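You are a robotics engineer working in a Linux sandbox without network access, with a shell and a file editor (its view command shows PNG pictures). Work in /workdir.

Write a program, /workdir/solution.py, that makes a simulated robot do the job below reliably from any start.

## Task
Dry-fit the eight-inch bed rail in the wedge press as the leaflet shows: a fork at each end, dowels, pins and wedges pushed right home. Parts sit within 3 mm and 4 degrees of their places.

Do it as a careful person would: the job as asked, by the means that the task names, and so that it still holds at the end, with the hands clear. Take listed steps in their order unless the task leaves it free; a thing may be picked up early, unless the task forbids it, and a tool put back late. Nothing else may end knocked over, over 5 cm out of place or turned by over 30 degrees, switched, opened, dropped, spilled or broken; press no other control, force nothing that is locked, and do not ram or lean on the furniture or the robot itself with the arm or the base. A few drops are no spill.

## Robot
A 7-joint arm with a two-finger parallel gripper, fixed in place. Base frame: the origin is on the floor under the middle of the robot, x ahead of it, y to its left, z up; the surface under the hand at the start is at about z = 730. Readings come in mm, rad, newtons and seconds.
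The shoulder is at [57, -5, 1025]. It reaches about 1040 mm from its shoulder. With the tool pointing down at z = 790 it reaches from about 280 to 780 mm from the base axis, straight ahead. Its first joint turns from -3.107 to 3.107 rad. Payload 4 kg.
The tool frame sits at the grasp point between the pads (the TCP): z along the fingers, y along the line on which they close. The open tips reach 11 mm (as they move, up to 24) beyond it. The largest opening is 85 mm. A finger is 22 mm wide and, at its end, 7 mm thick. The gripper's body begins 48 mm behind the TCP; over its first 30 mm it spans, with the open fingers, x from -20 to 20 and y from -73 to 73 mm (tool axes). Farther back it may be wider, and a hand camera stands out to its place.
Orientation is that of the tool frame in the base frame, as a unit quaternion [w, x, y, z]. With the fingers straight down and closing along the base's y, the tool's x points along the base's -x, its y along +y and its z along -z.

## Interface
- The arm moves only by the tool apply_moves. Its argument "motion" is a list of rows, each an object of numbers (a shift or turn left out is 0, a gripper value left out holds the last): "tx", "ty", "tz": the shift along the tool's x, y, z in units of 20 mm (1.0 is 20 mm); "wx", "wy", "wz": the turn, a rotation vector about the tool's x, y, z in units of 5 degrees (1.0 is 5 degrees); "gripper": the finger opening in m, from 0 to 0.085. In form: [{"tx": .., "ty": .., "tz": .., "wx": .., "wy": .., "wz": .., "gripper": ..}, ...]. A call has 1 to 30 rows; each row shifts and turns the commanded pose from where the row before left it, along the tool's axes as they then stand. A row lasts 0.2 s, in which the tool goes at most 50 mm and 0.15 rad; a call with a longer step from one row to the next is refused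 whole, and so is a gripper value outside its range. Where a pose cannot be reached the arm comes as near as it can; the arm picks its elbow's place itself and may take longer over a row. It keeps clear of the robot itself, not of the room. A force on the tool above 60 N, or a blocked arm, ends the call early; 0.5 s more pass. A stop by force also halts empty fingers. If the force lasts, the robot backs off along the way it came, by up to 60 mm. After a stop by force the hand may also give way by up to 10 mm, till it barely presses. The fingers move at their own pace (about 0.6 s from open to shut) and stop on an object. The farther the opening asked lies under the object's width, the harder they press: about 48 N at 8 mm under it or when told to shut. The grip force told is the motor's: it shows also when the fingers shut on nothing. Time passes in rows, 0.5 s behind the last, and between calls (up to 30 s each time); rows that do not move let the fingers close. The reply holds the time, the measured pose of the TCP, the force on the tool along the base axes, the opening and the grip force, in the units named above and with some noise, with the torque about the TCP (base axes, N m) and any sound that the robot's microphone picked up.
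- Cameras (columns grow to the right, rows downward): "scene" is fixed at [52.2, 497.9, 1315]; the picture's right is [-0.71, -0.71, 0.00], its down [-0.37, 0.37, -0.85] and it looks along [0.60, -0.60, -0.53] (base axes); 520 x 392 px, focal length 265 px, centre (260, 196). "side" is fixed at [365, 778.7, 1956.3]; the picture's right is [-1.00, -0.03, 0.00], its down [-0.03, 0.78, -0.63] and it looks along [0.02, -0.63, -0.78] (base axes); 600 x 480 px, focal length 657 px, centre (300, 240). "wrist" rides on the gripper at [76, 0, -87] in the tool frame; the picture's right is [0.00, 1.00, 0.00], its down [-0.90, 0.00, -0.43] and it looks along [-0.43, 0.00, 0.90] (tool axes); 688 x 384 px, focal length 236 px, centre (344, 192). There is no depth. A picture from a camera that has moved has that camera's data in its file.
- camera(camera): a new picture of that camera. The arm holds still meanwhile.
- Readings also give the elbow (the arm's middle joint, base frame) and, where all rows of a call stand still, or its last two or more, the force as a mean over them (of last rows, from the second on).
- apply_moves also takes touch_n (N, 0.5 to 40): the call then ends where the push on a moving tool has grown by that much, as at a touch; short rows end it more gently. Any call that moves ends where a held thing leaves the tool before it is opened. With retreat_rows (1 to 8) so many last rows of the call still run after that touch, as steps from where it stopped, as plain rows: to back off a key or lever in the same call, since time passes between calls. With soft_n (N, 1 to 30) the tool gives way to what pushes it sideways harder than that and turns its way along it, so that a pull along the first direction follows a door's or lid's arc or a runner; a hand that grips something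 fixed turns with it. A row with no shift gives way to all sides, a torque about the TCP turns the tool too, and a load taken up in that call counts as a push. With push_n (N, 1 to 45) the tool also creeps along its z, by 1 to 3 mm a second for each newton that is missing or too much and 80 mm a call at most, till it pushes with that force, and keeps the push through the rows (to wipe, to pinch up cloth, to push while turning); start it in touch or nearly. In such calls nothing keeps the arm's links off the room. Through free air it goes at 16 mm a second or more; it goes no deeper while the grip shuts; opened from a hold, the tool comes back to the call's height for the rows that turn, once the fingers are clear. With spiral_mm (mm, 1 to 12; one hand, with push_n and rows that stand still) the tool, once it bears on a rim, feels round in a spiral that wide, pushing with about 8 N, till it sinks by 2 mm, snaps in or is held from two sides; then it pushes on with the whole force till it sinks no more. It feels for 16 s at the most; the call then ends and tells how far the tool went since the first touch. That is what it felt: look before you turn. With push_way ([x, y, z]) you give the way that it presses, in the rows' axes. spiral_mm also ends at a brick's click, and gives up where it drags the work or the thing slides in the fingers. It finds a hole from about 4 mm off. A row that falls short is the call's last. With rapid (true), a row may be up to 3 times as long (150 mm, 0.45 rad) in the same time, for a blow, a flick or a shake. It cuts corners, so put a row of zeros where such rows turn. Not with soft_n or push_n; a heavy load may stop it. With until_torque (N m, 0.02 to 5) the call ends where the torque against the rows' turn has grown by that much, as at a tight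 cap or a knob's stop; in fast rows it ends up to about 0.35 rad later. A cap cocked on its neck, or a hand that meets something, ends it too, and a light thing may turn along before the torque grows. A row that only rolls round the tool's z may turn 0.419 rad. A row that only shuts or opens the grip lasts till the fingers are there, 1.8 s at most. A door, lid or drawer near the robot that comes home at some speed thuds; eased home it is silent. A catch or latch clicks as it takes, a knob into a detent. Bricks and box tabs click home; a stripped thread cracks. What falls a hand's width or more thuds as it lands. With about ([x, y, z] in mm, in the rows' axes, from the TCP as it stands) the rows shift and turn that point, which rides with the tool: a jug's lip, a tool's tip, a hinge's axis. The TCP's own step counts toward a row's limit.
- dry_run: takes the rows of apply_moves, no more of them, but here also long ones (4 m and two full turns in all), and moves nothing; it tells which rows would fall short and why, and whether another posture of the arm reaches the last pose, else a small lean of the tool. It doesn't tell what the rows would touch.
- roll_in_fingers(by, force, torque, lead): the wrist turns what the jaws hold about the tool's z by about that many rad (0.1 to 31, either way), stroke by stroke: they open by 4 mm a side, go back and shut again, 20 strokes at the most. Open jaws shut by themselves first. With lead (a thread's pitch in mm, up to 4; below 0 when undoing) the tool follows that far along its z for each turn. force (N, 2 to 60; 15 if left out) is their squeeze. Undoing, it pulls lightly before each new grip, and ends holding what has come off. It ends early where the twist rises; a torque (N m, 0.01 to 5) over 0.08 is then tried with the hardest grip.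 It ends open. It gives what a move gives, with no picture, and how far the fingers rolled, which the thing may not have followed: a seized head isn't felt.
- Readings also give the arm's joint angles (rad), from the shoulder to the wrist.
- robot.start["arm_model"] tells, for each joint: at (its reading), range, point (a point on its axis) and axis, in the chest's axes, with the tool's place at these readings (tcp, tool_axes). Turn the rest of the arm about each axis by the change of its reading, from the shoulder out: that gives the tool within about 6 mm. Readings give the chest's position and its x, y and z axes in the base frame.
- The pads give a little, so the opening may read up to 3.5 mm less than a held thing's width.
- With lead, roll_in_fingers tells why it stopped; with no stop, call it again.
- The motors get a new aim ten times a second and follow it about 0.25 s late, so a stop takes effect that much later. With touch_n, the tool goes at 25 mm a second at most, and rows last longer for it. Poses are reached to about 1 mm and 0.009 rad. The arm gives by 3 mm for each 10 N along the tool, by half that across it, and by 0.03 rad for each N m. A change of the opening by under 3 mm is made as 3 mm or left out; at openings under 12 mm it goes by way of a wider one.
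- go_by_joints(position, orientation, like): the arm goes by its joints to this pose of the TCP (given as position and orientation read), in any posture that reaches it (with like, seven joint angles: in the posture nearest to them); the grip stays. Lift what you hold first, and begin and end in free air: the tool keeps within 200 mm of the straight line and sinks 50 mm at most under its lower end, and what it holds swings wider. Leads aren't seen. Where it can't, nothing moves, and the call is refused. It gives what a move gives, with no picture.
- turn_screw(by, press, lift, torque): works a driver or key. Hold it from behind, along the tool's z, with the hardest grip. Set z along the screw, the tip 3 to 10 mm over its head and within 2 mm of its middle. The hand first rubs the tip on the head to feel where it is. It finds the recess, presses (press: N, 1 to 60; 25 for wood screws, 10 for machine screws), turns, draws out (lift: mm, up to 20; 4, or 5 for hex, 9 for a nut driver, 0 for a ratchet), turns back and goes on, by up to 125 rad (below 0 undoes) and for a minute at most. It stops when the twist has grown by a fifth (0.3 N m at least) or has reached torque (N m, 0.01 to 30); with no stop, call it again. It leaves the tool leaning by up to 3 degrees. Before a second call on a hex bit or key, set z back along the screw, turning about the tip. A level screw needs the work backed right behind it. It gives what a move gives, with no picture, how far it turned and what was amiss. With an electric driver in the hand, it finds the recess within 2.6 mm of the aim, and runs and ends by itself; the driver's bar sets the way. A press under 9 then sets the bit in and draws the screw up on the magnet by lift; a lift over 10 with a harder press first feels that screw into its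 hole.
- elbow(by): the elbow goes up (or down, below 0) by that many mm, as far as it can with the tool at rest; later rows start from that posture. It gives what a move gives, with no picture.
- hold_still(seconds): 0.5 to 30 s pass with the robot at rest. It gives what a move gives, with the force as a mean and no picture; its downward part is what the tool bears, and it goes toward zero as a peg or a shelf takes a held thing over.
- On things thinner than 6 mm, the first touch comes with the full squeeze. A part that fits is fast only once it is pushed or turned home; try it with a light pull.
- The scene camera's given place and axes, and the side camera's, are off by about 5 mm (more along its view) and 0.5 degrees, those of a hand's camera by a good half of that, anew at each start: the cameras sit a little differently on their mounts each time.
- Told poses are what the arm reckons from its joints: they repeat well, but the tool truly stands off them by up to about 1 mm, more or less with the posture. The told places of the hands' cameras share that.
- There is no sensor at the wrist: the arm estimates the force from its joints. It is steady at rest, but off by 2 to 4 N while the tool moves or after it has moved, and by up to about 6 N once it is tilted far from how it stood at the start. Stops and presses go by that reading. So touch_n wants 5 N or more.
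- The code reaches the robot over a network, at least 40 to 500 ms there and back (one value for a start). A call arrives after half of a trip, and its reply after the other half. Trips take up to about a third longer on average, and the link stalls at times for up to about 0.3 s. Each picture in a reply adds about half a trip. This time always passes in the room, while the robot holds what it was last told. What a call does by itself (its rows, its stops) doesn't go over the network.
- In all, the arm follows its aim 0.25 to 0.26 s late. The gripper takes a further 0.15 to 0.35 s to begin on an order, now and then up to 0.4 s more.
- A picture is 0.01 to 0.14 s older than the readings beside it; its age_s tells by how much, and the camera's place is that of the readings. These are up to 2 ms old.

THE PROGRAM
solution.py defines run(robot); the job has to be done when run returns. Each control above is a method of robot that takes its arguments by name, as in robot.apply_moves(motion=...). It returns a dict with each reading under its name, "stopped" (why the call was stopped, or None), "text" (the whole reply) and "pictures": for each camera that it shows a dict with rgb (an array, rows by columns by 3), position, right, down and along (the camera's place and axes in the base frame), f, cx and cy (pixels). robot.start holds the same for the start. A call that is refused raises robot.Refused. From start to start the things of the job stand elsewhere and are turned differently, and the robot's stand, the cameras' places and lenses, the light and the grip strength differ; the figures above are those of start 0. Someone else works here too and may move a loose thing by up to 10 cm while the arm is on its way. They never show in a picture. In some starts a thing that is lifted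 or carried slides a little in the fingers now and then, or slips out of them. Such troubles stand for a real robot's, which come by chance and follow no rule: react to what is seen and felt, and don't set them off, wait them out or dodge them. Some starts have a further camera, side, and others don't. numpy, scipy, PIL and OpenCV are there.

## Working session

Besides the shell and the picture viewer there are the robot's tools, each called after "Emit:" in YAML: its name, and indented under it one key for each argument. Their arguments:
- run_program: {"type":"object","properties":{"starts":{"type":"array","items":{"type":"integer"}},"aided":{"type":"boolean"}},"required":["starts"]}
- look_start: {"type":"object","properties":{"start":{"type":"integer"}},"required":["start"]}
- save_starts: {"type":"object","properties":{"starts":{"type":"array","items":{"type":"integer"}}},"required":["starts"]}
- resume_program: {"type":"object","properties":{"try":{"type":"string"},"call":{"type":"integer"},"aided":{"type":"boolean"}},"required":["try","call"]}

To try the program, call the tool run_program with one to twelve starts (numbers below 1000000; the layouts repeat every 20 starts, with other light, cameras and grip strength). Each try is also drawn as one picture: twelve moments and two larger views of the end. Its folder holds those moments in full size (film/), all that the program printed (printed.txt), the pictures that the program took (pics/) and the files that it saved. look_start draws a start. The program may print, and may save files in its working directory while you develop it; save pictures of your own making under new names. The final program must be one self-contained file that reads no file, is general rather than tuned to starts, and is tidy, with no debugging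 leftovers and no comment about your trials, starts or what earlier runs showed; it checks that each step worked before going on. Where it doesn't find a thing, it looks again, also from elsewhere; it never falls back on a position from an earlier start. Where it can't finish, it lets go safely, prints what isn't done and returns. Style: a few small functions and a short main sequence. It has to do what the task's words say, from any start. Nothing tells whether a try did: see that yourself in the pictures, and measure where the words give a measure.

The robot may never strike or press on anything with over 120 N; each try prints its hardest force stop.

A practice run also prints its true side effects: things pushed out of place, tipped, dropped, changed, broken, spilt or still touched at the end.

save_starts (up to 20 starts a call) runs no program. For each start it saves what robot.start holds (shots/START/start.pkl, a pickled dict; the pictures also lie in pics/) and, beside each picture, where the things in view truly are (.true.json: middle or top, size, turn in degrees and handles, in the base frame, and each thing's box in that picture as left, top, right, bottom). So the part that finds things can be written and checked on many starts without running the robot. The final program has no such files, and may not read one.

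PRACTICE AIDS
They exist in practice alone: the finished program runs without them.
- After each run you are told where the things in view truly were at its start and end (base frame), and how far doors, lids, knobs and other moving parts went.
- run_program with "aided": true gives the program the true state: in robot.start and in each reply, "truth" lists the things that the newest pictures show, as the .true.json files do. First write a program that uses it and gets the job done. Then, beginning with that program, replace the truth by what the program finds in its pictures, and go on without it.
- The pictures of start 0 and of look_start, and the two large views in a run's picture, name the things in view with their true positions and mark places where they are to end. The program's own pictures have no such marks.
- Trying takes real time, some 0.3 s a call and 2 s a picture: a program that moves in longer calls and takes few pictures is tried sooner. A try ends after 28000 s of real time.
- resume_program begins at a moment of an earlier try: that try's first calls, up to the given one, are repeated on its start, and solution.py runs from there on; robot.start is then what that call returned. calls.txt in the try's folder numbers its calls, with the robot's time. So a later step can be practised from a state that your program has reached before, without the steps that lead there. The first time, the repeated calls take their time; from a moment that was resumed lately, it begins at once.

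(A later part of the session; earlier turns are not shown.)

Emit:
run_program:
  starts: [21,37,34,26]
  aided: true

```text
start 21: the program ran to its end; ended at 774 s after 486 calls; force stops 1, the hardest at 60 N; side effects: rp narrow is still touched; picture: runs/020_start21/film.png
truly, at the start (base frame, mm): wide cherry board middle [595.0, -35.0, 805.0], turned -45.0 degrees; narrow cherry board middle [550.0, -210.0, 765.0], turned -94.0 degrees; shouldered batten middle [288.0, -117.0, 741.0], turned 54.0 degrees; walnut fork middle [40.0, -556.0, 782.0], turned -158.0 degrees; steel pin middle [143.0, -487.0, 755.0], turned -135.0 degrees; red wedge middle [347.0, -179.0, 740.0], turned 53.0 degrees; walnut fork middle [108.0, -610.0, 782.0], turned -133.0 degrees; steel pin middle [105.0, -524.0, 755.0], turned -135.0 degrees; red wedge middle [266.0, -278.0, 740.0], turned 47.0 degrees; fluted dowel middle [37.0, -385.0, 756.0], turned -135.0 degrees; fluted dowel middle [6.0, -416.0, 756.0], turned -135.0 degrees; fluted dowel middle [-25.0, -447.0, 756.0], turned -135.0 degrees; fluted dowel middle [68.0, -416.0, 756.0], turned -135.0 degrees; fluted dowel middle [37.0, -447.0, 756.0], turned -135.0 degrees; fluted dowel middle [6.0, -478.0, 756.0], turned -135.0 degrees
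truly, at the end (base frame, mm): wide cherry board middle [355.0, -306.0, 815.0], turned -135.0 degrees; narrow cherry board middle [356.0, -307.0, 945.0], turned 45.0 degrees; shouldered batten middle [288.0, -117.0, 741.0], turned 54.0 degrees; walnut fork middle [40.0, -556.0, 782.0], turned -158.0 degrees; steel pin middle [143.0, -487.0, 755.0], turned -135.0 degrees; red wedge middle [347.0, -179.0, 740.0], turned 53.0 degrees; walnut fork middle [108.0, -610.0, 782.0], turned -133.0 degrees; steel pin middle [105.0, -524.0, 755.0], turned -135.0 degrees; red wedge middle [266.0, -278.0, 740.0], turned 47.0 degrees; fluted dowel middle [270.0, -391.0, 889.0], turned 17.0 degrees; fluted dowel middle [304.0, -357.0, 881.0], turned -15.0 degrees; fluted dowel middle [338.0, -323.0, 881.0], turned -166.0 degrees; fluted dowel middle [439.0, -221.0, 889.0], turned -135.0 degrees; fluted dowel middle [405.0, -255.0, 881.0], turned -166.0 degrees; fluted dowel middle [386.0, -367.0, 735.0], turned 153.0 degrees
 479 dowel [-0.48 -1.48  5.99] -135.0 1 [867.0, 911.0]
   TRUE off 479 dowel [  47.28  -45.97 -147.59] 153.0 90 [728.0, 741.0]
   grip 479 narrow board 0.97 653 [ 0.01  0.   -0.01  0.    0.   -0.01] free 0.97 [-0.05  0.01  0.21  0.    0.32 -0.01] 19.6
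   base [0. 0.] [ 0.  0. -0.  0.  0.  0.]
  mouth [-1.08 -0.45 -0.15 -0.03  0.09 -0.02]
  in narrow board (1.8, 0) [-0.55  0.28  4.31 -0.31  0.2  -0.11] [ 0.9 -1.9  0.1] stopped in row 1: th
        miss [-0.25  0.25 -0.   -0.16  0.03 -0.06]
        reg [ 0.09 -0.18 -0.1   0.    0.   -0.  ]
   true held 483 narrow board [ 0.99 -0.37  0.66] tilt 0
   TRUE off 483 dowel [-0.62 -0.84  6.69] 17.0 1 [867.0, 911.0]
   TRUE off 483 dowel [-0.48 -1.48  5.99] -135.0 1 [867.0, 911.0]
   TRUE off 483 dowel [  47.28  -45.97 -147.59] 153.0 90 [728.0, 741.0]
   grip 483 narrow board 0.9 653 [ 0.02  0.01 -0.03 -0.    0.    0.  ] free 0.91 [-0.02  0.02  0.09  0.    0.39 -0.  ] 19.6
   base [0. 0.] [ 0.  0. -0.  0.  0.  0.]
  mouth [ 0.28  1.93  0.46  0.14 -0.   -0.03]
  in narrow board (-1.8, 0) [-0.42 -1.4   4.61 -0.04  0.27  0.34] [-0.9 -1.4 -0.2] stopped in row 1: th
        miss [ 0.24  0.34  0.34  0.22  0.15 -0.2 ]
  TROUBLE 486 the narrow board doesn't go in 19.6
GAVE UP the narrow board is not fitted
== x call 486 t=773.5 cpu=53
....................................................................................................
....................................................................................................
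....................................................................................................
....................................................................................................
....................................................................................................
....................................................................................................
....................................................................................................
....................................................................................................
....................................................................................................
....................................................................................................
....................................................................................................
....................................................................................................

start 37: the program ran to its end; ended at 740 s after 486 calls; force stops 2, the hardest at 60 N; side effects: rp narrow is still touched; picture: runs/020_start37/film.png
truly, at the start (base frame, mm): wide cherry board middle [595.0, -247.0, 805.0], turned -45.0 degrees; narrow cherry board middle [544.0, -298.0, 773.0], turned -45.0 degrees; shouldered batten middle [242.0, -391.0, 741.0], turned -131.0 degrees; walnut fork middle [-8.0, -782.0, 782.0], turned -126.0 degrees; steel pin middle [143.0, -699.0, 755.0], turned -135.0 degrees; red wedge middle [372.0, -366.0, 740.0], turned 46.0 degrees; walnut fork middle [97.0, -808.0, 782.0], turned -125.0 degrees; steel pin middle [105.0, -736.0, 755.0], turned -135.0 degrees; red wedge middle [236.0, -494.0,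 740.0], turned -138.0 degrees; fluted dowel middle [37.0, -597.0, 756.0], turned -135.0 degrees; fluted dowel middle [6.0, -628.0, 756.0], turned -135.0 degrees; fluted dowel middle [-25.0, -659.0, 756.0], turned -135.0 degrees; fluted dowel middle [68.0, -628.0, 756.0], turned -135.0 degrees; fluted dowel middle [37.0, -659.0, 756.0], turned -135.0 degrees; fluted dowel middle [6.0, -690.0, 756.0], turned -135.0 degrees
truly, at the end (base frame, mm): wide cherry board middle [355.0, -517.0, 815.0], turned -135.0 degrees; narrow cherry board middle [357.0, -519.0, 945.0], turned -135.0 degrees; shouldered batten middle [242.0, -391.0, 741.0], turned -131.0 degrees; walnut fork middle [-8.0, -782.0, 782.0], turned -126.0 degrees; steel pin middle [143.0, -699.0, 755.0], turned -135.0 degrees; red wedge middle [372.0, -366.0, 740.0], turned 46.0 degrees; walnut fork middle [97.0, -808.0, 782.0], turned -125.0 degrees; steel pin middle [105.0, -736.0, 755.0], turned -135.0 degrees; red wedge middle [236.0, -494.0, 740.0], turned -138.0 degrees; fluted dowel middle [270.0, -602.0, 889.0], turned -12.0 degrees; fluted dowel middle [304.0, -568.0, 889.0], turned -16.0 degrees; fluted dowel middle [338.0, -534.0, 881.0], turned -165.0 degrees; fluted dowel middle [440.0, -433.0, 889.0], turned -105.0 degrees; fluted dowel middle [406.0, -467.0, 889.0], turned -165.0 degrees; fluted dowel middle [372.0, -500.0, 881.0], turned -165.0 degrees
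 1 [867.0, 911.0]
   TRUE off 479 dowel [ 0.03 -0.99  6.03] -165.0 1 [867.0, 911.0]
   grip 479 narrow board 0.9 616 [ 0.   -0.    0.01 -0.   -0.   -0.01] free 0.9 [ 0.    0.    0.04 -0.   -0.01 -0.01] 19.8
   base [0. 0.] [ 0.  0.  0. -0.  0.  0.]
  mouth [-1.08 -0.23 -0.17 -0.31  0.07  0.02]
  in narrow board (1.8, 0) [-0.41 -0.33  4.18 -0.01  0.07  0.09] [-1.7  1.3  4.9] None
        miss [ 0.33 -0.58 -0.6  -0.26 -0.17 -0.09]
        reg [ 0.03 -0.07 -0.1   0.    0.   -0.  ]
   true held 483 narrow board [ 0.96 -0.13 -0.19] tilt 0
   TRUE off 483 dowel [-0.17 -0.33  6.08] -12.0 0 [867.0, 911.0]
   TRUE off 483 dowel [-0.07 -1.12  6.08] -16.0 0 [867.0, 911.0]
   TRUE off 483 dowel [-0.21 -0.35  6.01] -105.0 0 [867.0, 911.0]
   TRUE off 483 dowel [ 0.03 -0.99  6.03] -165.0 0 [867.0, 911.0]
   grip 483 narrow board 0.94 617 [-0.   -0.   -0.06 -0.    0.01  0.  ] free 0.93 [ 0.   -0.    0.05 -0.    0.17  0.  ] 19.8
   base [0. 0.] [ 0.  0.  0. -0.  0.  0.]
  mouth [ 0.41  1.09  0.92  0.15 -0.18  0.01]
  in narrow board (-1.8, 0) [ 0.29 -1.82  4.43 -0.17  0.01 -0.28] [-1.8  0.2 -1.3] stopped in row 1: th
        miss [ 0.08 -0.05  0.68  0.01  0.07  0.36]
  TROUBLE 486 the narrow board doesn't go in 19.8
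GAVE UP the narrow board is not fitted
== x call 486 t=740.4 cpu=55
....................................................................................................
....................................................................................................
....................................................................................................
....................................................................................................
....................................................................................................
....................................................................................................
....................................................................................................
....................................................................................................
....................................................................................................
....................................................................................................
....................................................................................................
....................................................................................................

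start 34: the program ran to its end; ended at 779 s after 464 calls; force stops 0; side effects: rp narrow is still touched; picture: runs/020_start34/film.png
truly, at the start (base frame, mm): wide cherry board middle [395.0, 346.0, 805.0], turned 0.0 degrees; narrow cherry board middle [395.0, 274.0, 773.0], turned 0.0 degrees; shouldered batten middle [255.0, -39.0, 741.0], turned -90.0 degrees; walnut fork middle [355.0, -417.0, 782.0], turned -69.0 degrees; steel pin middle [395.0, -294.0, 755.0], turned -90.0 degrees; red wedge middle [315.0, 76.0, 740.0], turned 80.0 degrees; walnut fork middle [444.0, -406.0, 782.0], turned -78.0 degrees; steel pin middle [395.0, -347.0, 755.0], turned -90.0 degrees; red wedge middle [314.0, -55.0, 740.0], turned 81.0 degrees; fluted dowel middle [248.0, -296.0, 756.0], turned -90.0 degrees; fluted dowel middle [248.0, -340.0, 756.0], turned -90.0 degrees; fluted dowel middle [248.0, -384.0, 756.0], turned -90.0 degrees; fluted dowel middle [292.0, -296.0, 756.0], turned -90.0 degrees; fluted dowel middle [292.0, -340.0, 756.0], turned -90.0 degrees; fluted dowel middle [292.0, -384.0, 756.0], turned -90.0 degrees
truly, at the end (base frame, mm): wide cherry board middle [417.0, -16.0, 815.0], turned -90.0 degrees; narrow cherry board middle [418.0, -16.0, 946.0], turned -90.0 degrees; shouldered batten middle [255.0, -39.0, 741.0], turned -90.0 degrees; walnut fork middle [355.0, -417.0, 782.0], turned -69.0 degrees; steel pin middle [395.0, -294.0, 755.0], turned -90.0 degrees; red wedge middle [315.0, 76.0, 740.0], turned 80.0 degrees; walnut fork middle [444.0, -406.0, 782.0], turned -78.0 degrees; steel pin middle [395.0, -347.0, 755.0], turned -90.0 degrees; red wedge middle [314.0, -55.0, 740.0], turned 81.0 degrees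; fluted dowel middle [417.0, -136.0, 889.0], turned 54.0 degrees; fluted dowel middle [417.0, -88.0, 881.0], turned 91.0 degrees; fluted dowel middle [417.0, 8.0, 881.0], turned -120.0 degrees; fluted dowel middle [417.0, 104.0, 889.0], turned -90.0 degrees; fluted dowel middle [417.0, 56.0, 881.0], turned -120.0 degrees; fluted dowel middle [417.0, -40.0, 881.0], turned -120.0 degrees
-0.    0.   -0.  ]
   true held 457 narrow board [-0.56 -0.66 -3.49] tilt 0
   TRUE off 457 dowel [1.33 0.69 9.65] 54.0 1 [867.0, 911.0]
   TRUE off 457 dowel [ 0.79  0.29 10.06] -91.0 1 [867.0, 911.0]
   grip 457 narrow board 0.86 674 [-0.    0.02  0.07  0.   -0.01  0.  ] free 0.88 [-0.    0.02 -0.12  0.   -0.38 -0.01] 19.7
   base [0. 0.] [-0.  0.  0.  0.  0. -0.]
  mouth [-1.32 -0.14  0.28  0.23  0.52  0.04]
  in narrow board (1.8, 0) [-0.03  0.54  4.28 -0.23  0.12  0.04] [ 0.9 -1.3 -2.3] stopped in row 1: th
        miss [ 0.13 -0.38  0.98 -0.18 -0.13  0.03]
        reg [ 0.02 -0.08 -0.04  0.    0.   -0.  ]
   true held 461 narrow board [ 0.27 -0.9  -3.35] tilt 0
   TRUE off 461 dowel [1.33 0.69 9.65] 54.0 1 [867.0, 911.0]
   TRUE off 461 dowel [ 0.79  0.29 10.06] -91.0 1 [867.0, 911.0]
   grip 461 narrow board 0.89 674 [-0.    0.02  0.    0.   -0.   -0.  ] free 0.89 [ 0.    0.02 -0.24  0.   -0.23 -0.01] 19.7
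   base [0. 0.] [-0.  0.  0.  0.  0. -0.]
  mouth [-0.24  2.12 -1.52  0.27  0.15  0.02]
  in narrow board (-1.8, 0) [-0.3  -2.08  4.41 -0.15  0.03 -0.04] [-0.7 -0.7 -2.4] stopped in row 1: th
        miss [ 0.28  0.15 -0.67  0.24  0.11  0.02]
  TROUBLE 464 the narrow board doesn't go in 19.7
GAVE UP the narrow board is not fitted
== x call 464 t=779.1 cpu=52
....................................................................................................
....................................................................................................
....................................................................................................
....................................................................................................
....................................................................................................
....................................................................................................
....................................................................................................
....................................................................................................
....................................................................................................
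....................................................................................................
....................................................................................................
....................................................................................................

start 26: the program ran to its end; ended at 686 s after 463 calls; force stops 2, the hardest at 60 N; side effects: rp narrow is still touched; picture: runs/020_start26/film.png
truly, at the start (base frame, mm): wide cherry board middle [495.0, 396.0, 805.0], turned 0.0 degrees; narrow cherry board middle [495.0, 324.0, 773.0], turned 0.0 degrees; shouldered batten middle [319.0, 33.0, 741.0], turned -91.0 degrees; walnut fork middle [365.0, -391.0, 782.0], turned -94.0 degrees; steel pin middle [495.0, -244.0, 755.0], turned -90.0 degrees; red wedge middle [410.0, 22.0, 740.0], turned 91.0 degrees; walnut fork middle [485.0, -386.0, 782.0], turned -72.0 degrees; steel pin middle [495.0, -297.0, 755.0], turned -90.0 degrees; red wedge middle [403.0, -131.0, 740.0], turned -125.0 degrees; fluted dowel middle [348.0, -246.0, 756.0], turned -90.0 degrees; fluted dowel middle [348.0, -290.0, 756.0], turned -90.0 degrees; fluted dowel middle [348.0, -334.0, 756.0], turned -90.0 degrees; fluted dowel middle [392.0, -246.0, 756.0], turned -90.0 degrees; fluted dowel middle [392.0, -290.0, 756.0], turned -90.0 degrees; fluted dowel middle [392.0, -334.0, 756.0], turned -90.0 degrees
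truly, at the end (base frame, mm): wide cherry board middle [517.0, 35.0, 815.0], turned 90.0 degrees; narrow cherry board middle [519.0, 35.0, 945.0], turned 90.0 degrees; shouldered batten middle [319.0, 33.0, 741.0], turned -91.0 degrees; walnut fork middle [365.0, -391.0, 782.0], turned -94.0 degrees; steel pin middle [495.0, -244.0, 755.0], turned -90.0 degrees; red wedge middle [410.0, 22.0, 740.0], turned 91.0 degrees; walnut fork middle [485.0, -386.0, 782.0], turned -72.0 degrees; steel pin middle [495.0, -297.0, 755.0], turned -90.0 degrees; red wedge middle [403.0, -131.0, 740.0], turned -125.0 degrees; fluted dowel middle [517.0, -85.0, 888.0], turned 36.0 degrees; fluted dowel middle [517.0, -37.0, 881.0], turned 31.0 degrees; fluted dowel middle [517.0, 11.0, 881.0], turned 60.0 degrees; fluted dowel middle [517.0, 155.0, 889.0], turned -56.0 degrees; fluted dowel middle [517.0, 107.0, 881.0], turned -120.0 degrees; fluted dowel middle [517.0, 59.0, 881.0], turned 90.0 degrees
-0.03  0.   -0.   -0.  ]
   true held 456 narrow board [ 0.94  0.75 -1.07] tilt 0
   TRUE off 456 dowel [0.38 1.16 7.16] 35.0 0 [866.0, 910.0]
   TRUE off 456 dowel [0.08 1.26 8.75] -57.0 1 [867.0, 911.0]
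   grip 456 narrow board 0.89 649 [ 0.   -0.01 -0.01  0.    0.    0.  ] free 0.89 [-0.   -0.01  0.25  0.    0.48  0.  ] 19.5
   base [0. 0.] [-0.  0.  0. -0. -0.  0.]
  mouth [-1.85  0.36  0.38  0.08  0.17  0.07]
  in narrow board (1.8, 0) [-0.06  0.76  4.54  0.17  0.29  0.03] [ 1.8  1.4 -0.7] stopped in row 1: th
        miss [ 0.6  -0.42 -0.14  0.09 -0.2  -0.1 ]
        reg [-0.13  0.02 -0.1  -0.   -0.   -0.  ]
   true held 460 narrow board [ 0.84 -0.06 -1.34] tilt 0
   TRUE off 460 dowel [0.38 1.16 7.16] 35.0 1 [866.0, 911.0]
   TRUE off 460 dowel [0.08 1.26 8.75] -56.0 1 [867.0, 911.0]
   grip 460 narrow board 0.88 649 [ 0.   -0.01 -0.03  0.    0.    0.01] free 0.88 [  0.03  -0.68 -12.9    0.     1.09  -0.01] 19.5
   base [0. 0.] [-0.  0.  0. -0. -0.  0.]
  mouth [0.26 2.54 0.13 0.05 0.13 0.05]
  in narrow board (-1.8, 0) [ 0.22 -1.27  4.63 -0.07  0.05  0.02] [-0.1  0.3 -1.5] stopped in row 1: th
        miss [ 0.1   0.03 -0.39 -0.13  0.01 -0.03]
  TROUBLE 463 the narrow board doesn't go in 19.5
GAVE UP the narrow board is not fitted
== x call 463 t=686.3 cpu=50
....................................................................................................
....................................................................................................
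....................................................................................................
....................................................................................................
....................................................................................................
....................................................................................................
....................................................................................................
....................................................................................................
....................................................................................................
....................................................................................................
....................................................................................................
....................................................................................................
```

```bash
cd /workdir; for s in 21 37; do echo START $s; grep -E "^  (press|in |seated|TROUBLE|hold|find|SLID)|^==" runs/020_start$s/printed.txt | head -95 | cut -c1-130; done
```

```text
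START 21
== 0 call 22 t=38.5 cpu=26
  hold wide board 1.3 [-44.91  -0.09   0.05] 34
  SLID
  in wide board (0, 0) [ 0.58  0.61  0.29  0.27 -0.1  -0.07] [-0.7  0.5  3.1] None
  seated 46 wide board 0.99 880 [ 0.64  0.82  0.52  0.27 -0.12  0.01]
== 1 call 46 t=106.5 cpu=27
  hold dowel 22.6 [-104.95  -20.09   -0.05] 24
  in dowel (0, 0) [-0.35 -0.63 13.67  0.05 -0.1  -0.06] [ 0.3 -0.4 -2.9] stopped in row 1: th
  press -11.1 left 13.8 F 5.3 [ -0.58   0.39 -13.78  -0.13  -0.31   0.03]
  press -8.1 left 13.5 F 11.7 [ -1.01   0.81 -13.48  -0.21  -0.71  -0.02]
  press -5.1 left 13.3 F 17.7 [ -1.43   0.81 -13.28  -0.33  -1.01  -0.02]
  press -2.1 left 13.2 F 21.8 [ -1.93   1.02 -13.18  -0.4   -1.16   0.13]
  press 0.9 left 13.0 F 27.5 [ -2.49   1.45 -12.98  -0.54  -1.72   0.13]
  press 3.9 left 12.7 F 32.9 [ -3.13   1.52 -12.68  -0.72  -2.17   0.24]
  press 6.9 left 12.6 F 39.5 [ -4.05   1.58 -12.58  -0.85  -2.47   0.24]
  press 9.9 left 12.5 F 45.1 [ -4.33   1.58 -12.48  -0.76  -2.68   0.34]
  press 12.9 left 12.2 F 48.4 [ -4.76   1.72 -12.18  -0.88  -2.98   0.34]
  seated 82 dowel 0.75 56 [-1.79 -0.37 11.24  0.   -0.01  0.  ]
== 2 call 82 t=162.8 cpu=31
  hold dowel 23.3 [-134.96  -20.05   -0.09] 24
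  in dowel (0, 0) [-0.44 -0.5  13.41  0.01  0.1   0.1 ] [-1.1 -0.8 -3.7] stopped in row 1: th
  press -10.6 left 13.2 F 4.0 [ -0.46   0.3  -13.2   -0.06  -0.16  -0.12]
  press -7.6 left 13.0 F 9.0 [ -0.95   0.23 -13.    -0.08  -0.42  -0.12]
  press -4.6 left 12.5 F 14.6 [ -1.73  -0.4  -12.5    0.1   -0.84  -0.12]
  press -1.6 left 12.3 F 20.0 [ -2.16  -0.4  -12.3    0.38  -1.22  -0.23]
  press 1.4 left 12.1 F 24.8 [ -2.72  -0.55 -12.1    0.36  -1.48  -0.23]
  press 4.4 left 12.1 F 30.5 [ -3.36  -0.9  -12.1    0.54  -1.9   -0.23]
  press 7.4 left 12.0 F 34.4 [ -3.71  -1.11 -12.     0.73  -2.07  -0.38]
  press 10.4 left 11.8 F 39.8 [ -3.99  -1.54 -11.8    1.06  -2.55  -0.38]
  press 13.4 left 11.7 F 45.5 [ -4.77  -2.03 -11.7    1.25  -2.72  -0.48]
  press 16.4 left 11.5 F 51.0 [ -5.19  -2.18 -11.5    1.34  -2.93  -0.48]
  seated 119 dowel 0.89 55 [ 1.18 -0.74 10.52  0.    0.01 -0.  ]
== 3 call 119 t=220.7 cpu=36
  hold dowel 6.6 [-74.95  -0.1    0.  ] 24
  in dowel (0, 0) [ 0.42  0.15 12.47  0.03 -0.32 -0.06] [ 0.  -1.  -5.5] stopped in row 1: th
  press -9.8 left 9.8 F 1.0 [ 0.14  0.42 -9.76  0.04 -0.1   0.02]
  press -6.8 left 6.8 F 0.7 [ 0.07 -0.07 -6.76  0.04 -0.1   0.02]
  press -3.8 left 6.4 F 5.8 [-0.15  0.7  -6.36 -0.07 -0.15  0.02]
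  press -0.8 left 5.8 F 10.2 [ 0.28  0.84 -5.76 -0.17 -0.19  0.02]
  press 2.2 left 4.9 F 15.3 [ 0.49  1.34 -4.86 -0.38 -0.28  0.02]
  press 5.2 left 4.5 F 19.4 [ 0.56  1.69 -4.46 -0.45 -0.43  0.02]
  press 8.2 left 4.1 F 23.6 [ 0.63  1.91 -4.06 -0.45 -0.43 -0.13]
  press 11.2 left 3.6 F 29.5 [ 0.84  1.98 -3.56 -0.55 -0.47  0.02]
  press 14.2 left 3.3 F 33.8 [ 0.63  1.76 -3.26 -0.55 -0.47  0.02]
  press 17.2 left -1.9 F 29.6 [ 0.7   2.4   1.94 -0.55 -0.47  0.02]
  press 20.2 left -2.0 F 35.4 [ 0.7   2.54  2.04 -0.66 -0.52  0.02]
  press 23.2 left -2.0 F 41.0 [ 0.77  2.61  2.04 -0.96 -0.39 -0.13]
  press 26.2 left -2.1 F 47.2 [ 0.77  2.9   2.14 -0.91 -0.5  -0.13]
  seated 159 dowel 0.8 50 [ 0.31 -0.07 -0.    0.    0.   -0.  ]
== 4 call 159 t=277.5 cpu=37
  hold dowel 6.5 [-104.95   -0.09   -0.05] 24
  in dowel (0, 0) [-0.54 -1.01 11.51 -0.19  0.21 -0.06] [-0.3 -1.  -4.3] stopped in row 1: th
  press -9.3 left 9.5 F 1.3 [ 0.81  0.12 -9.47  0.26 -0.02  0.05]
  press -6.3 left 8.1 F 3.2 [ 0.1  -0.16 -8.07  0.36  0.02  0.05]
  press -3.3 left 5.7 F 4.6 [ 0.1  -0.44 -5.67  0.51 -0.04  0.05]
  press -0.3 left 5.3 F 9.9 [-0.11 -0.94 -5.27  0.72  0.05  0.05]
  press 2.7 left 4.6 F 13.1 [-0.11 -1.36 -4.57  0.72  0.05 -0.06]
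  press 5.7 left 3.5 F 17.2 [-0.04 -1.58 -3.47  0.77 -0.06  0.05]
  press 8.7 left 2.9 F 22.6 [-0.11 -1.65 -2.87  0.87 -0.02 -0.1 ]
  press 11.7 left -2.6 F 18.4 [ 0.03 -1.36  2.63  0.77 -0.06  0.05]
  press 14.7 left -2.7 F 23.0 [-0.32 -1.72  2.73  0.98  0.03  0.05]
  press 17.7 left -2.8 F 28.5 [-0.32 -2.28  2.83  1.13 -0.03  0.05]
  press 20.7 left -3.2 F 33.8 [-0.74 -3.13  3.23  1.23  0.01  0.05]
  seated 197 dowel 0.94 50 [ 0.12 -0.43  0.01  0.    0.    0.  ]
== 5 call 197 t=332.1 cpu=38
  hold dowel 6.3 [-104.95   -0.09   -0.05] 24
  in dowel (0, 0) [ 0.75  0.21 12.57  0.06 -0.    0.11] [ 0.  -1.4 -6.2] stopped in row 1: th
  press -8.9 left 8.9 F 0.8 [ 0.43  0.4  -8.91  0.11  0.04 -0.09]
  press -5.9 left 7.0 F 2.8 [ 0.29  0.12 -7.01  0.15 -0.06  0.06]
  press -2.9 left 6.1 F 7.4 [ 0.29 -0.59 -6.11  0.32  0.13 -0.09]
  press 0.1 left 5.8 F 11.8 [-0.07 -0.8  -5.81  0.42  0.18  0.42]
  press 3.1 left 5.4 F 16.7 [-0.49 -1.51 -5.41  0.36  0.03  0.16]
  press 6.1 left 5.1 F 21.0 [-0.21 -1.93 -5.11  0.36  0.03  0.16]
  press 9.1 left 4.4 F 24.9 [-0.13 -1.86 -4.41  0.57  0.11  0.31]
  press 12.1 left 3.9 F 29.9 [-0.2  -2.36 -3.91  0.68  0.16  0.16]
  press 15.1 left 3.5 F 35.8 [-0.06 -2.5  -3.51  0.93  0.14  0.16]
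  press 18.1 left 3.3 F 39.7 [-0.06 -2.64 -3.31  0.98  0.03  0.16]
  press 21.1 left -1.6 F 1.0 [ 0.43 -3.7   1.59  0.83  0.1   0.16]
  seated 235 dowel 0.97 44 [ 0.16 -0.22  0.01  0.    0.    0.  ]
== 6 call 235 t=387.1 cpu=40
  hold dowel 6.4 [-104.95   -0.09   -0.05] 24
  in dowel (0, 0) [ 0.03 -1.14 15.94 -0.11  0.11  0.22] [-0.8 -0.9  3. ] stopped in row 1: th
  press -10.4 left 10.6 F -0.3 [  0.72   0.22 -10.58   0.36   0.03   0.13]
  press -7.4 left 7.1 F -0.4 [ 0.23  0.29 -7.08  0.25 -0.01 -0.38]
  press -4.4 left 4.2 F -0.3 [ 0.23  0.86 -4.18  0.25 -0.01 -0.38]
  press -1.4 left 1.2 F -0.5 [-0.05  0.44 -1.18  0.25 -0.01 -0.38]
  press 1.6 left -2.3 F -0.0 [ 0.09  0.44  2.32  0.25 -0.01 -0.27]
  press 4.6 left -4.8 F -0.0 [ 0.16  0.93  4.82  0.25 -0.01 -0.27]
  press 7.6 left -8.0 F 0.0 [ 0.09  0.72  8.02  0.25 -0.01 -0.27]
  press 10.6 left -10.9 F 0.0 [ 0.3   0.22 10.92  0.25 -0.01 -0.27]
  press 13.6 left -14.0 F 0.2 [ 0.09  0.15 14.02  0.15 -0.06 -0.38]
  press 16.6 left -16.5 F -0.0 [-0.12  0.37 16.52  0.15 -0.06 -0.38]
  press 19.6 left -20.2 F 0.0 [ 0.16  0.65 20.22  0.15 -0.06 -0.38]
  press 22.6 left -23.5 F -0.4 [ 0.23  0.3  23.52  0.15 -0.06 -0.38]
  press 25.6 left -23.7 F 3.7 [ 0.09  0.58 23.72 -0.    0.   -0.27]
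START 37
== 0 call 22 t=35.4 cpu=25
  hold wide board 0.9 [-45.16  -0.    -0.03] 34
  in wide board (0, 0) [-0.19  0.12  0.41  0.19  0.14 -0.04] [-1.2 -1.9  1.5] None
  seated 46 wide board 0.98 894 [ 0.53  0.45  0.53  0.18 -0.06 -0.09]
== 1 call 46 t=99.9 cpu=26
  hold dowel 22.8 [-75.13 -19.99  -0.04] 24
  in dowel (0, 0) [-0.55 -0.27  6.28 -0.12  0.36  0.2 ] [-0.3  0.7  0.1] stopped in row 1: th
  press -3.6 left 13.7 F 12.7 [ -2.17   0.03 -13.67  -0.17  -1.08   0.27]
  press -0.6 left 13.6 F 16.9 [ -2.87   0.73 -13.57  -0.51  -1.46   0.38]
  press 2.4 left 13.4 F 20.4 [ -3.23   0.66 -13.37  -0.46  -1.57   0.27]
  press 5.4 left 13.2 F 23.2 [ -3.58   0.88 -13.17  -0.65  -2.02   0.38]
  press 8.4 left 13.1 F 27.2 [ -3.79   0.95 -13.07  -0.61  -2.12   0.38]
  press 11.4 left 12.7 F 30.4 [ -4.29   1.02 -12.67  -0.84  -2.47   0.38]
  press 14.4 left 12.8 F 34.6 [ -4.92   1.51 -12.77  -0.92  -2.87   0.38]
  press 17.4 left 12.7 F 37.7 [ -5.14   1.58 -12.67  -0.98  -3.02   0.49]
  press 20.4 left 12.5 F 39.9 [ -5.56   2.15 -12.47  -1.25  -3.26   0.64]
  press 23.4 left 12.3 F 43.3 [ -6.06   2.22 -12.27  -1.29  -3.77   0.64]
  press 26.4 left 12.1 F 46.6 [ -6.55   2.29 -12.07  -1.46  -3.96   0.74]
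  seated 83 dowel 0.64 68 [ 2.38  0.04 11.   -0.    0.02  0.  ]
== 2 call 83 t=153.2 cpu=30
  hold dowel 23.4 [-165.12  -19.96    0.01] 24
  in dowel (0, 0) [-0.72 -0.01  6.25  0.14  0.17  0.02] [-2.4 -0.2  0.2] stopped in row 1: th
  press -2.8 left 13.3 F 13.5 [ -1.03  -0.82 -13.29   0.03  -0.99   0.22]
  press 0.2 left 13.4 F 18.4 [ -1.46  -1.24 -13.39   0.33  -1.11   0.18]
  press 3.2 left 13.4 F 22.0 [ -1.74  -1.53 -13.39   0.63  -1.24   0.07]
  press 6.2 left 13.1 F 25.7 [ -1.96  -1.88 -13.09   0.61  -1.49   0.07]
  press 9.2 left 13.0 F 29.4 [ -2.38  -2.16 -12.99   0.84  -1.77   0.07]
  press 12.2 left 13.0 F 33.6 [ -2.66  -2.3  -12.99   0.93  -1.98  -0.08]
  press 15.2 left 12.9 F 37.8 [ -2.95  -2.58 -12.89   1.17  -2.26  -0.08]
  press 18.2 left 12.7 F 40.3 [ -3.09  -2.72 -12.69   1.17  -2.26  -0.08]
  press 21.2 left 12.7 F 44.0 [ -3.38  -3.15 -12.69   1.51  -2.49  -0.08]
  press 24.2 left 12.9 F 47.9 [ -3.66  -3.57 -12.89   1.85  -2.72  -0.18]
  seated 120 dowel 0.63 67 [-2.59  0.29 11.84 -0.   -0.02 -0.  ]
== 3 call 120 t=211.2 cpu=34
  hold dowel 6.7 [-75.13   0.01  -0.04] 24
  in dowel (0, 0) [-0.04 -0.16 15.44 -0.24  0.16 -0.26] [ 0.3 -1.   0.5] stopped in row 1: th
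  press -9.7 left 13.8 F 4.5 [ -0.55   0.14 -13.77  -0.1   -0.05  -0.31]
  press -6.7 left 13.1 F 9.0 [ -0.05   1.48 -13.07  -0.21  -0.09  -0.31]
  press -3.7 left 12.7 F 11.0 [ -1.11   1.41 -12.67  -0.42  -0.18  -0.31]
  press -0.7 left 12.2 F 14.7 [ -0.68   1.41 -12.17  -0.52  -0.22  -0.2 ]
  press 2.3 left 5.2 F 9.6 [ 0.09  0.77 -5.17 -0.21 -0.09 -0.31]
  press 5.3 left 5.1 F 13.2 [ 0.09  1.62 -5.07 -0.31 -0.13 -0.31]
  press 8.3 left 5.0 F 17.2 [ 0.02  1.69 -4.97 -0.52 -0.22 -0.31]
  press 11.3 left 5.1 F 21.3 [-0.54  2.4  -5.07 -0.74 -0.31 -0.31]
  press 14.3 left 5.0 F 25.3 [-0.75  2.61 -4.97 -0.84 -0.35 -0.31]
  press 17.3 left 4.8 F 28.3 [-0.82  2.82 -4.77 -1.1  -0.33 -0.31]
  press 20.3 left 4.5 F 32.0 [-0.6   3.32 -4.47 -1.16 -0.48 -0.2 ]
  press 23.3 left 4.1 F 35.1 [-0.53  3.25 -4.07 -1.16 -0.48 -0.2 ]
  press 26.3 left 4.1 F 38.1 [-0.46  3.18 -4.07 -1.37 -0.57 -0.2 ]
  press 29.3 left 3.8 F 42.5 [-0.75  3.46 -3.77 -1.37 -0.57 -0.2 ]
  seated 161 dowel 0.87 54 [-1.6   0.28  2.81  0.   -0.01 -0.  ]
== 4 call 161 t=268.0 cpu=36
  hold dowel 6.3 [-105.13    0.03   -0.02] 24
  in dowel (0, 0) [-0.4  -1.06 14.99 -0.33  0.02  0.07] [ 0.5 -0.4  0.1] stopped in row 1: th
  press -9.2 left 13.5 F 5.3 [  0.31  -0.38 -13.47   0.06   0.15  -0.04]
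  press -6.2 left 12.8 F 8.2 [  0.38  -1.59 -12.77   0.17   0.19  -0.04]
  press -3.2 left 12.4 F 10.5 [  0.87  -1.66 -12.37   0.38   0.28  -0.04]
  press -0.2 left 11.6 F 13.6 [  0.02  -2.22 -11.57   0.49   0.32  -0.04]
  press 2.8 left 5.3 F 10.5 [-0.33 -1.87 -5.27  0.27  0.24 -0.04]
  press 5.8 left 5.2 F 14.9 [-0.26 -2.22 -5.17  0.42  0.17 -0.04]
  press 8.8 left 5.1 F 18.8 [-0.19 -1.87 -5.07  0.64  0.26 -0.04]
  press 11.8 left 4.9 F 22.7 [-0.05 -2.86 -4.87  0.74  0.31 -0.04]
  press 14.8 left 4.8 F 26.8 [ 0.09 -3.43 -4.77  1.06  0.44 -0.04]
  press 17.8 left 4.6 F 29.1 [ 0.09 -4.13 -4.57  1.06  0.44 -0.04]
  press 20.8 left 4.2 F 32.8 [ 0.02 -4.2  -4.17  1.42  0.46 -0.04]
  press 23.8 left 4.1 F 36.7 [ 0.23 -3.99 -4.07  1.46  0.36 -0.04]
  press 26.8 left 3.9 F 41.4 [ 0.37 -3.99 -3.87  1.46  0.36 -0.04]
  press 29.8 left 3.8 F 44.4 [ 0.3  -4.06 -3.77  1.53  0.51 -0.04]
  seated 202 dowel 0.63 54 [ 1.81  0.26  2.83 -0.    0.01  0.  ]
== 5 call 202 t=325.6 cpu=37
  hold dowel 6.2 [-105.13    0.03   -0.02] 24
  in dowel (0, 0) [-0.5  -0.27  6.99  0.24 -0.16 -0.07] [-1.2  1.3  0.2] stopped in row 1: th
  press -2.8 left 5.6 F 3.1 [-0.14 -0.73 -5.57  0.21  0.09  0.1 ]
  press 0.2 left 5.5 F 7.4 [ 0.   -0.87 -5.47  0.42  0.18  0.1 ]
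  press 3.2 left 5.8 F 11.4 [ 0.21 -1.65 -5.77  0.49  0.33  0.1 ]
  press 6.2 left 5.5 F 13.2 [ 0.64 -1.93 -5.47  0.68  0.16  0.1 ]
  press 9.2 left 4.6 F 17.4 [ 0.49 -2.78 -4.57  0.89  0.25  0.1 ]
  press 12.2 left 4.2 F 20.0 [ 0.56 -3.42 -4.17  0.95  0.4   0.06]
  press 15.2 left 3.8 F 23.9 [ 0.49 -3.49 -3.77  1.06  0.44  0.21]
  press 18.2 left -0.5 F 0.3 [-0.   -2.71  0.53  0.89  0.25  0.1 ]
  seated 237 dowel 0.97 45 [ 0.05 -0.06  0.01 -0.    0.   -0.  ]
== 6 call 237 t=376.2 cpu=39
  hold dowel 6.3 [-105.13    0.03   -0.02] 24
  in dowel (0, 0) [-0.38 -0.11 11.18 -0.03  0.2   0.12] [-1.1 -1.  -6.2] stopped in row 1: th
  press -7.9 left 7.6 F 1.8 [-0.14  0.4  -7.59 -0.11 -0.04 -0.08]
  press -4.9 left 7.5 F 5.4 [ 0.   -0.16 -7.49  0.11  0.05 -0.08]
  press -1.9 left 6.8 F 8.1 [-0.07 -0.66 -6.79  0.21  0.09 -0.08]
  press 1.1 left 6.3 F 11.3 [ 0.07 -0.66 -6.29  0.27  0.24 -0.08]
  press 4.1 left 6.2 F 14.2 [ 0.35 -1.37 -6.19  0.53  0.22 -0.08]
  press 7.1 left 5.4 F 17.1 [ 0.71 -1.15 -5.39  0.68  0.16 -0.08]
  press 10.1 left 5.0 F 19.4 [ 0.49 -2.78 -4.99  0.85  0.35 -0.08]
  press 13.1 left 4.6 F 23.3 [ 0.42 -3.13 -4.59  1.    0.29 -0.08]
  press 16.1 left 4.4 F 26.4 [ 0.56 -3.27 -4.39  1.1   0.33 -0.08]
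  press 19.1 left 4.3 F 30.9 [ 0.56 -3.42 -4.29  1.21  0.38  0.03]
  press 22.1 left 3.7 F 33.9 [ 0.42 -3.42 -3.69  1.38  0.57  0.03]
```

```bash
cd /workdir; awk '/^== 6/,/^== 7/' runs/020_start21/printed.txt | grep -vE "press |TRUE off .*\[867" | cut -c1-170; sed -n '236,262p' runs/020_start21/calls.txt | cut -c1-200; grep -hE "SLID|TROUBLE|find" -B1 runs/020_start*/printed.txt | cut -c1-170
```

```text
== 6 call 235 t=387.1 cpu=40
  hold dowel 6.4 [-104.95   -0.09   -0.05] 24
        miss [-0.    0.74 -0.2  -0.06  0.01  0.03]
        reg [0.3  0.39 0.33 0.   0.   0.  ]
   TRUE off 239 dowel [ 0.38 -0.84  9.69] 15.0 1 [870.0, 915.0]
   TRUE off 239 dowel [ 1.52 -0.48  8.99] -135.0 1 [870.0, 914.0]
   sees 239 dowel 1.13 39 [ 0.85 -0.66 -0.   -0.   -0.   -0.  ]
        miss [ 0.1   0.03  0.37 -0.04  0.    0.02]
        reg [ 0.29  0.14  0.27  0.    0.   -0.  ]
   TRUE off 241 dowel [ 0.38 -0.84  9.69] 15.0 1 [870.0, 915.0]
   TRUE off 241 dowel [ 1.52 -0.48  8.99] -135.0 1 [870.0, 914.0]
   sees 241 dowel 1.08 62 [-0.06 -0.07 -0.   -0.   -0.    0.11]
  shut 9.6 50.3 [ 0.2 -1.8  0.5]
        reg [ 0.2   0.1   0.46  0.   -0.    0.  ]
   TRUE off 244 dowel [ 0.38 -0.84  9.69] 15.0 1 [870.0, 915.0]
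   TRUE off 244 dowel [ 1.52 -0.48  8.99] -135.0 1 [870.0, 914.0]
        miss [ 0.2  -0.18 -0.46 -0.03  0.    0.11]
        miss [-0.18  0.82 -0.3  -0.02  0.    0.23]
        reg [ 0.26  0.31  0.4   0.   -0.    0.  ]
   TRUE off 247 dowel [ 0.38 -0.84  9.69] 15.0 1 [870.0, 915.0]
   TRUE off 247 dowel [ 1.52 -0.48  8.99] -135.0 1 [870.0, 914.0]
   true held 247 dowel [-0.01  0.26  1.86] tilt 0
   grip 247 dowel 0.9 114 [ 0.05 -0.04  0.04 -0.   -0.   -0.  ] free 0.9 [-0.18 -0.03  0.35 -0.   -0.67 -0.  ] 9.6
        miss [-0.13 -0.47  0.47 -0.02  0.03 -0.2 ]
        reg [ 0.17  0.08 -0.12 -0.    0.    0.  ]
   TRUE off 250 dowel [ 0.38 -0.84  9.69] 15.0 1 [870.0, 915.0]
   TRUE off 250 dowel [ 1.52 -0.48  8.99] -135.0 1 [870.0, 914.0]
   true held 250 dowel [-0.47  0.44  1.97] tilt 0
   grip 250 dowel 0.8 114 [-0.    0.01 -0.01 -0.    0.   -0.  ] free 0.8 [ 0.2   0.01 -0.28 -0.    0.07 -0.  ] 9.6
        miss [ 0.06 -0.43  0.03 -0.02 -0.08 -0.23]
        reg [ 0.3   0.13 -0.11 -0.    0.   -0.  ]
   TRUE off 252 dowel [ 0.38 -0.84  9.69] 15.0 1 [870.0, 915.0]
   TRUE off 252 dowel [ 1.52 -0.48  8.99] -135.0 1 [870.0, 914.0]
   true held 252 dowel [-0.56  0.75  2.18] tilt 0
   grip 252 dowel 0.69 114 [-0.02 -0.06 -0.02 -0.   -0.   -0.  ] free 0.66 [-0.33 -0.11  0.28 -0.   -0.84 -0.  ] 9.6
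   base [  0.88 611.63] [-0.06  0.14 -0.   -0.    0.   -0.01]
  mouth [ 0.27 -0.14  0.48 -0.09  0.01  0.17]
  in dowel (0, 0) [ 0.03 -1.14 15.94 -0.11  0.11  0.22] [-0.8 -0.9  3. ] stopped in row 1: th
        miss [-0.16 -0.96  1.02 -0.23 -0.14  0.37]
        miss [0.17 0.95 0.2  0.22 0.11 0.13]
        miss [0.67 0.13 0.33 0.34 0.01 0.14]
        miss [-0.3   1.09 -0.39 -0.1  -0.01 -0.27]
        reg [ 0.08  0.69 -0.22 -0.01  0.    0.  ]
   TRUE off 276 dowel [ 0.38 -0.84  9.69] 15.0 1 [870.0, 915.0]
   TRUE off 276 dowel [ 1.52 -0.48  8.99] -135.0 1 [870.0, 914.0]
   TRUE off 276 dowel [  47.28  -45.97 -147.59] 153.0 90 [728.0, 741.0]
  seated 276 dowel 0.47 50 [ 1.8   0.01 -0.03 -0.    0.02  0.  ]
== 7 call 276 t=445.0 cpu=42
236 389.1 s apply_moves
237 396.0 s apply_moves
238 397.1 s apply_moves
239 397.3 s camera
240 400.2 s apply_moves
241 400.4 s camera
242 403.0 s apply_moves
243 404.5 s apply_moves
244 404.7 s camera
245 405.9 s apply_moves
246 406.8 s apply_moves
247 407.0 s camera
248 414.6 s apply_moves
249 418.1 s apply_moves
250 418.3 s camera
251 420.5 s apply_moves
252 420.8 s camera
253 423.4 s apply_moves
254 424.6 s apply_moves
255 425.9 s apply_moves
256 427.0 s apply_moves
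257 427.9 s apply_moves
258 429.2 s apply_moves
259 430.1 s apply_moves
260 431.2 s apply_moves
261 432.1 s apply_moves
262 433.0 s apply_moves
   grip 34 wide board 0.62 889 [-0.19 -0.09  0.41 -0.   -0.01 -0.03] free 0.92 [-0.27 -0.14  1.61 -0.   -0.02  0.09] 19.6
  SLID
--
   grip 287 narrow board 0.82 647 [-0.13 -0.01  0.22  0.   -0.01 -0.01] free 1.0 [-0.71 -0.03  2.76 -0.    0.55  0.02] 19.6
  SLID
--
        miss [-0.01 -0.34  0.05 -0.01 -0.11 -0.03]
  TROUBLE 321 the narrow board doesn't go in 19.6
--
        miss [ 0.19 -0.21 -0.67 -0.3  -0.11  0.12]
  TROUBLE 354 the narrow board doesn't go in 19.6
--
        miss [ 0.16  0.32 -0.18  0.16  0.09  0.02]
  TROUBLE 387 the narrow board doesn't go in 19.6
--
        miss [ 0.37  0.21  0.47  0.15 -0.14 -0.04]
  TROUBLE 420 the narrow board doesn't go in 19.6
--
        miss [ 0.15  0.32  0.27  0.01 -0.07 -0.03]
  TROUBLE 453 the narrow board doesn't go in 19.6
--
        miss [ 0.24  0.34  0.34  0.22  0.15 -0.2 ]
  TROUBLE 486 the narrow board doesn't go in 19.6
--
   grip 197 dowel 0.43 113 [ 0.06  0.2   0.04 -0.   -0.    0.  ] free 0.68 [ 0.67  0.32 -0.47 -0.    0.74  0.  ] 9.6
  SLID
--
   grip 233 dowel 0.5 114 [ 0.04  0.03  0.03  0.   -0.   -0.  ] free 0.68 [ 0.02 -0.08  0.23  0.    0.51 -0.  ] 9.6
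  SLID
--
   grip 264 narrow board 0.16 637 [-0.   -0.06  0.02 -0.   -0.   -0.03] free 0.85 [-0.01  0.03 19.54 -0.   -0.67 -0.04] 19.5
  SLID
--
        miss [ 0.32 -0.45 -0.27 -0.07 -0.17  0.45]
  TROUBLE 298 the narrow board doesn't go in 19.5
--
        miss [ 0.29 -0.28 -0.21  0.02 -0.06 -0.02]
  TROUBLE 331 the narrow board doesn't go in 19.5
--
        miss [-0.12  0.41 -0.27  0.    0.11 -0.05]
  TROUBLE 364 the narrow board doesn't go in 19.5
--
        miss [ 0.2   0.19 -0.34 -0.14 -0.03 -0.19]
  TROUBLE 397 the narrow board doesn't go in 19.5
--
        miss [ 0.21 -0.02 -0.59  0.1   0.08 -0.07]
  TROUBLE 430 the narrow board doesn't go in 19.5
--
   grip 448 narrow board 0.59 644 [-0.   -0.26  0.03 -0.   -0.    0.01] free 0.89 [-0.03  0.02  6.   -0.    0.19  0.01] 19.5
  SLID
--
        miss [ 0.1   0.03 -0.39 -0.13  0.01 -0.03]
  TROUBLE 463 the narrow board doesn't go in 19.5
--
   grip 61 dowel 0.52 158 [ 0.07 -0.05  0.08 -0.   -0.    0.  ] free 0.73 [-1.1  -0.18  1.57  0.   -1.3  -0.  ] 9.5
  SLID
--
   grip 161 dowel 0.56 115 [ 0.07 -0.13  0.06  0.    0.    0.  ] free 0.75 [ 0.25 -0.3   0.15  0.    0.17  0.  ] 9.5
  SLID
--
        miss [ 0.89 -0.3  -0.27  0.16 -0.05 -0.04]
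  TROUBLE 299 the narrow board doesn't go in 19.7
--
        miss [ 0.31 -0.31 -0.07 -0.16 -0.1   0.04]
  TROUBLE 332 the narrow board doesn't go in 19.7
--
        miss [-0.36  0.18 -0.52  0.01  0.08  0.06]
  TROUBLE 365 the narrow board doesn't go in 19.7
--
        miss [ 0.38 -0.18 -0.77 -0.    0.07 -0.27]
  TROUBLE 398 the narrow board doesn't go in 19.7
--
        miss [ 0.51 -0.5  -0.5   0.31 -0.13 -0.09]
  TROUBLE 431 the narrow board doesn't go in 19.7
--
        miss [ 0.28  0.15 -0.67  0.24  0.11  0.02]
  TROUBLE 464 the narrow board doesn't go in 19.7
--
        miss [-0.39 -0.26 -0.73 -0.01  0.14 -0.07]
  TROUBLE 321 the narrow board doesn't go in 19.8
--
        miss [ 0.13  0.55  1.    0.12 -0.18  0.01]
  TROUBLE 354 the narrow board doesn't go in 19.8
--
        miss [ 0.54 -0.05  0.44  0.15  0.01  0.  ]
  TROUBLE 387 the narrow board doesn't go in 19.8
--
        miss [ 0.12  0.09  1.57  0.   -0.21  0.04]
  TROUBLE 420 the narrow board doesn't go in 19.8
--
        miss [ 0.21  0.49 -0.41 -0.16 -0.13  0.05]
  TROUBLE 453 the narrow board doesn't go in 19.8
--
        miss [ 0.08 -0.05  0.68  0.01  0.07  0.36]
  TROUBLE 486 the narrow board doesn't go in 19.8
```

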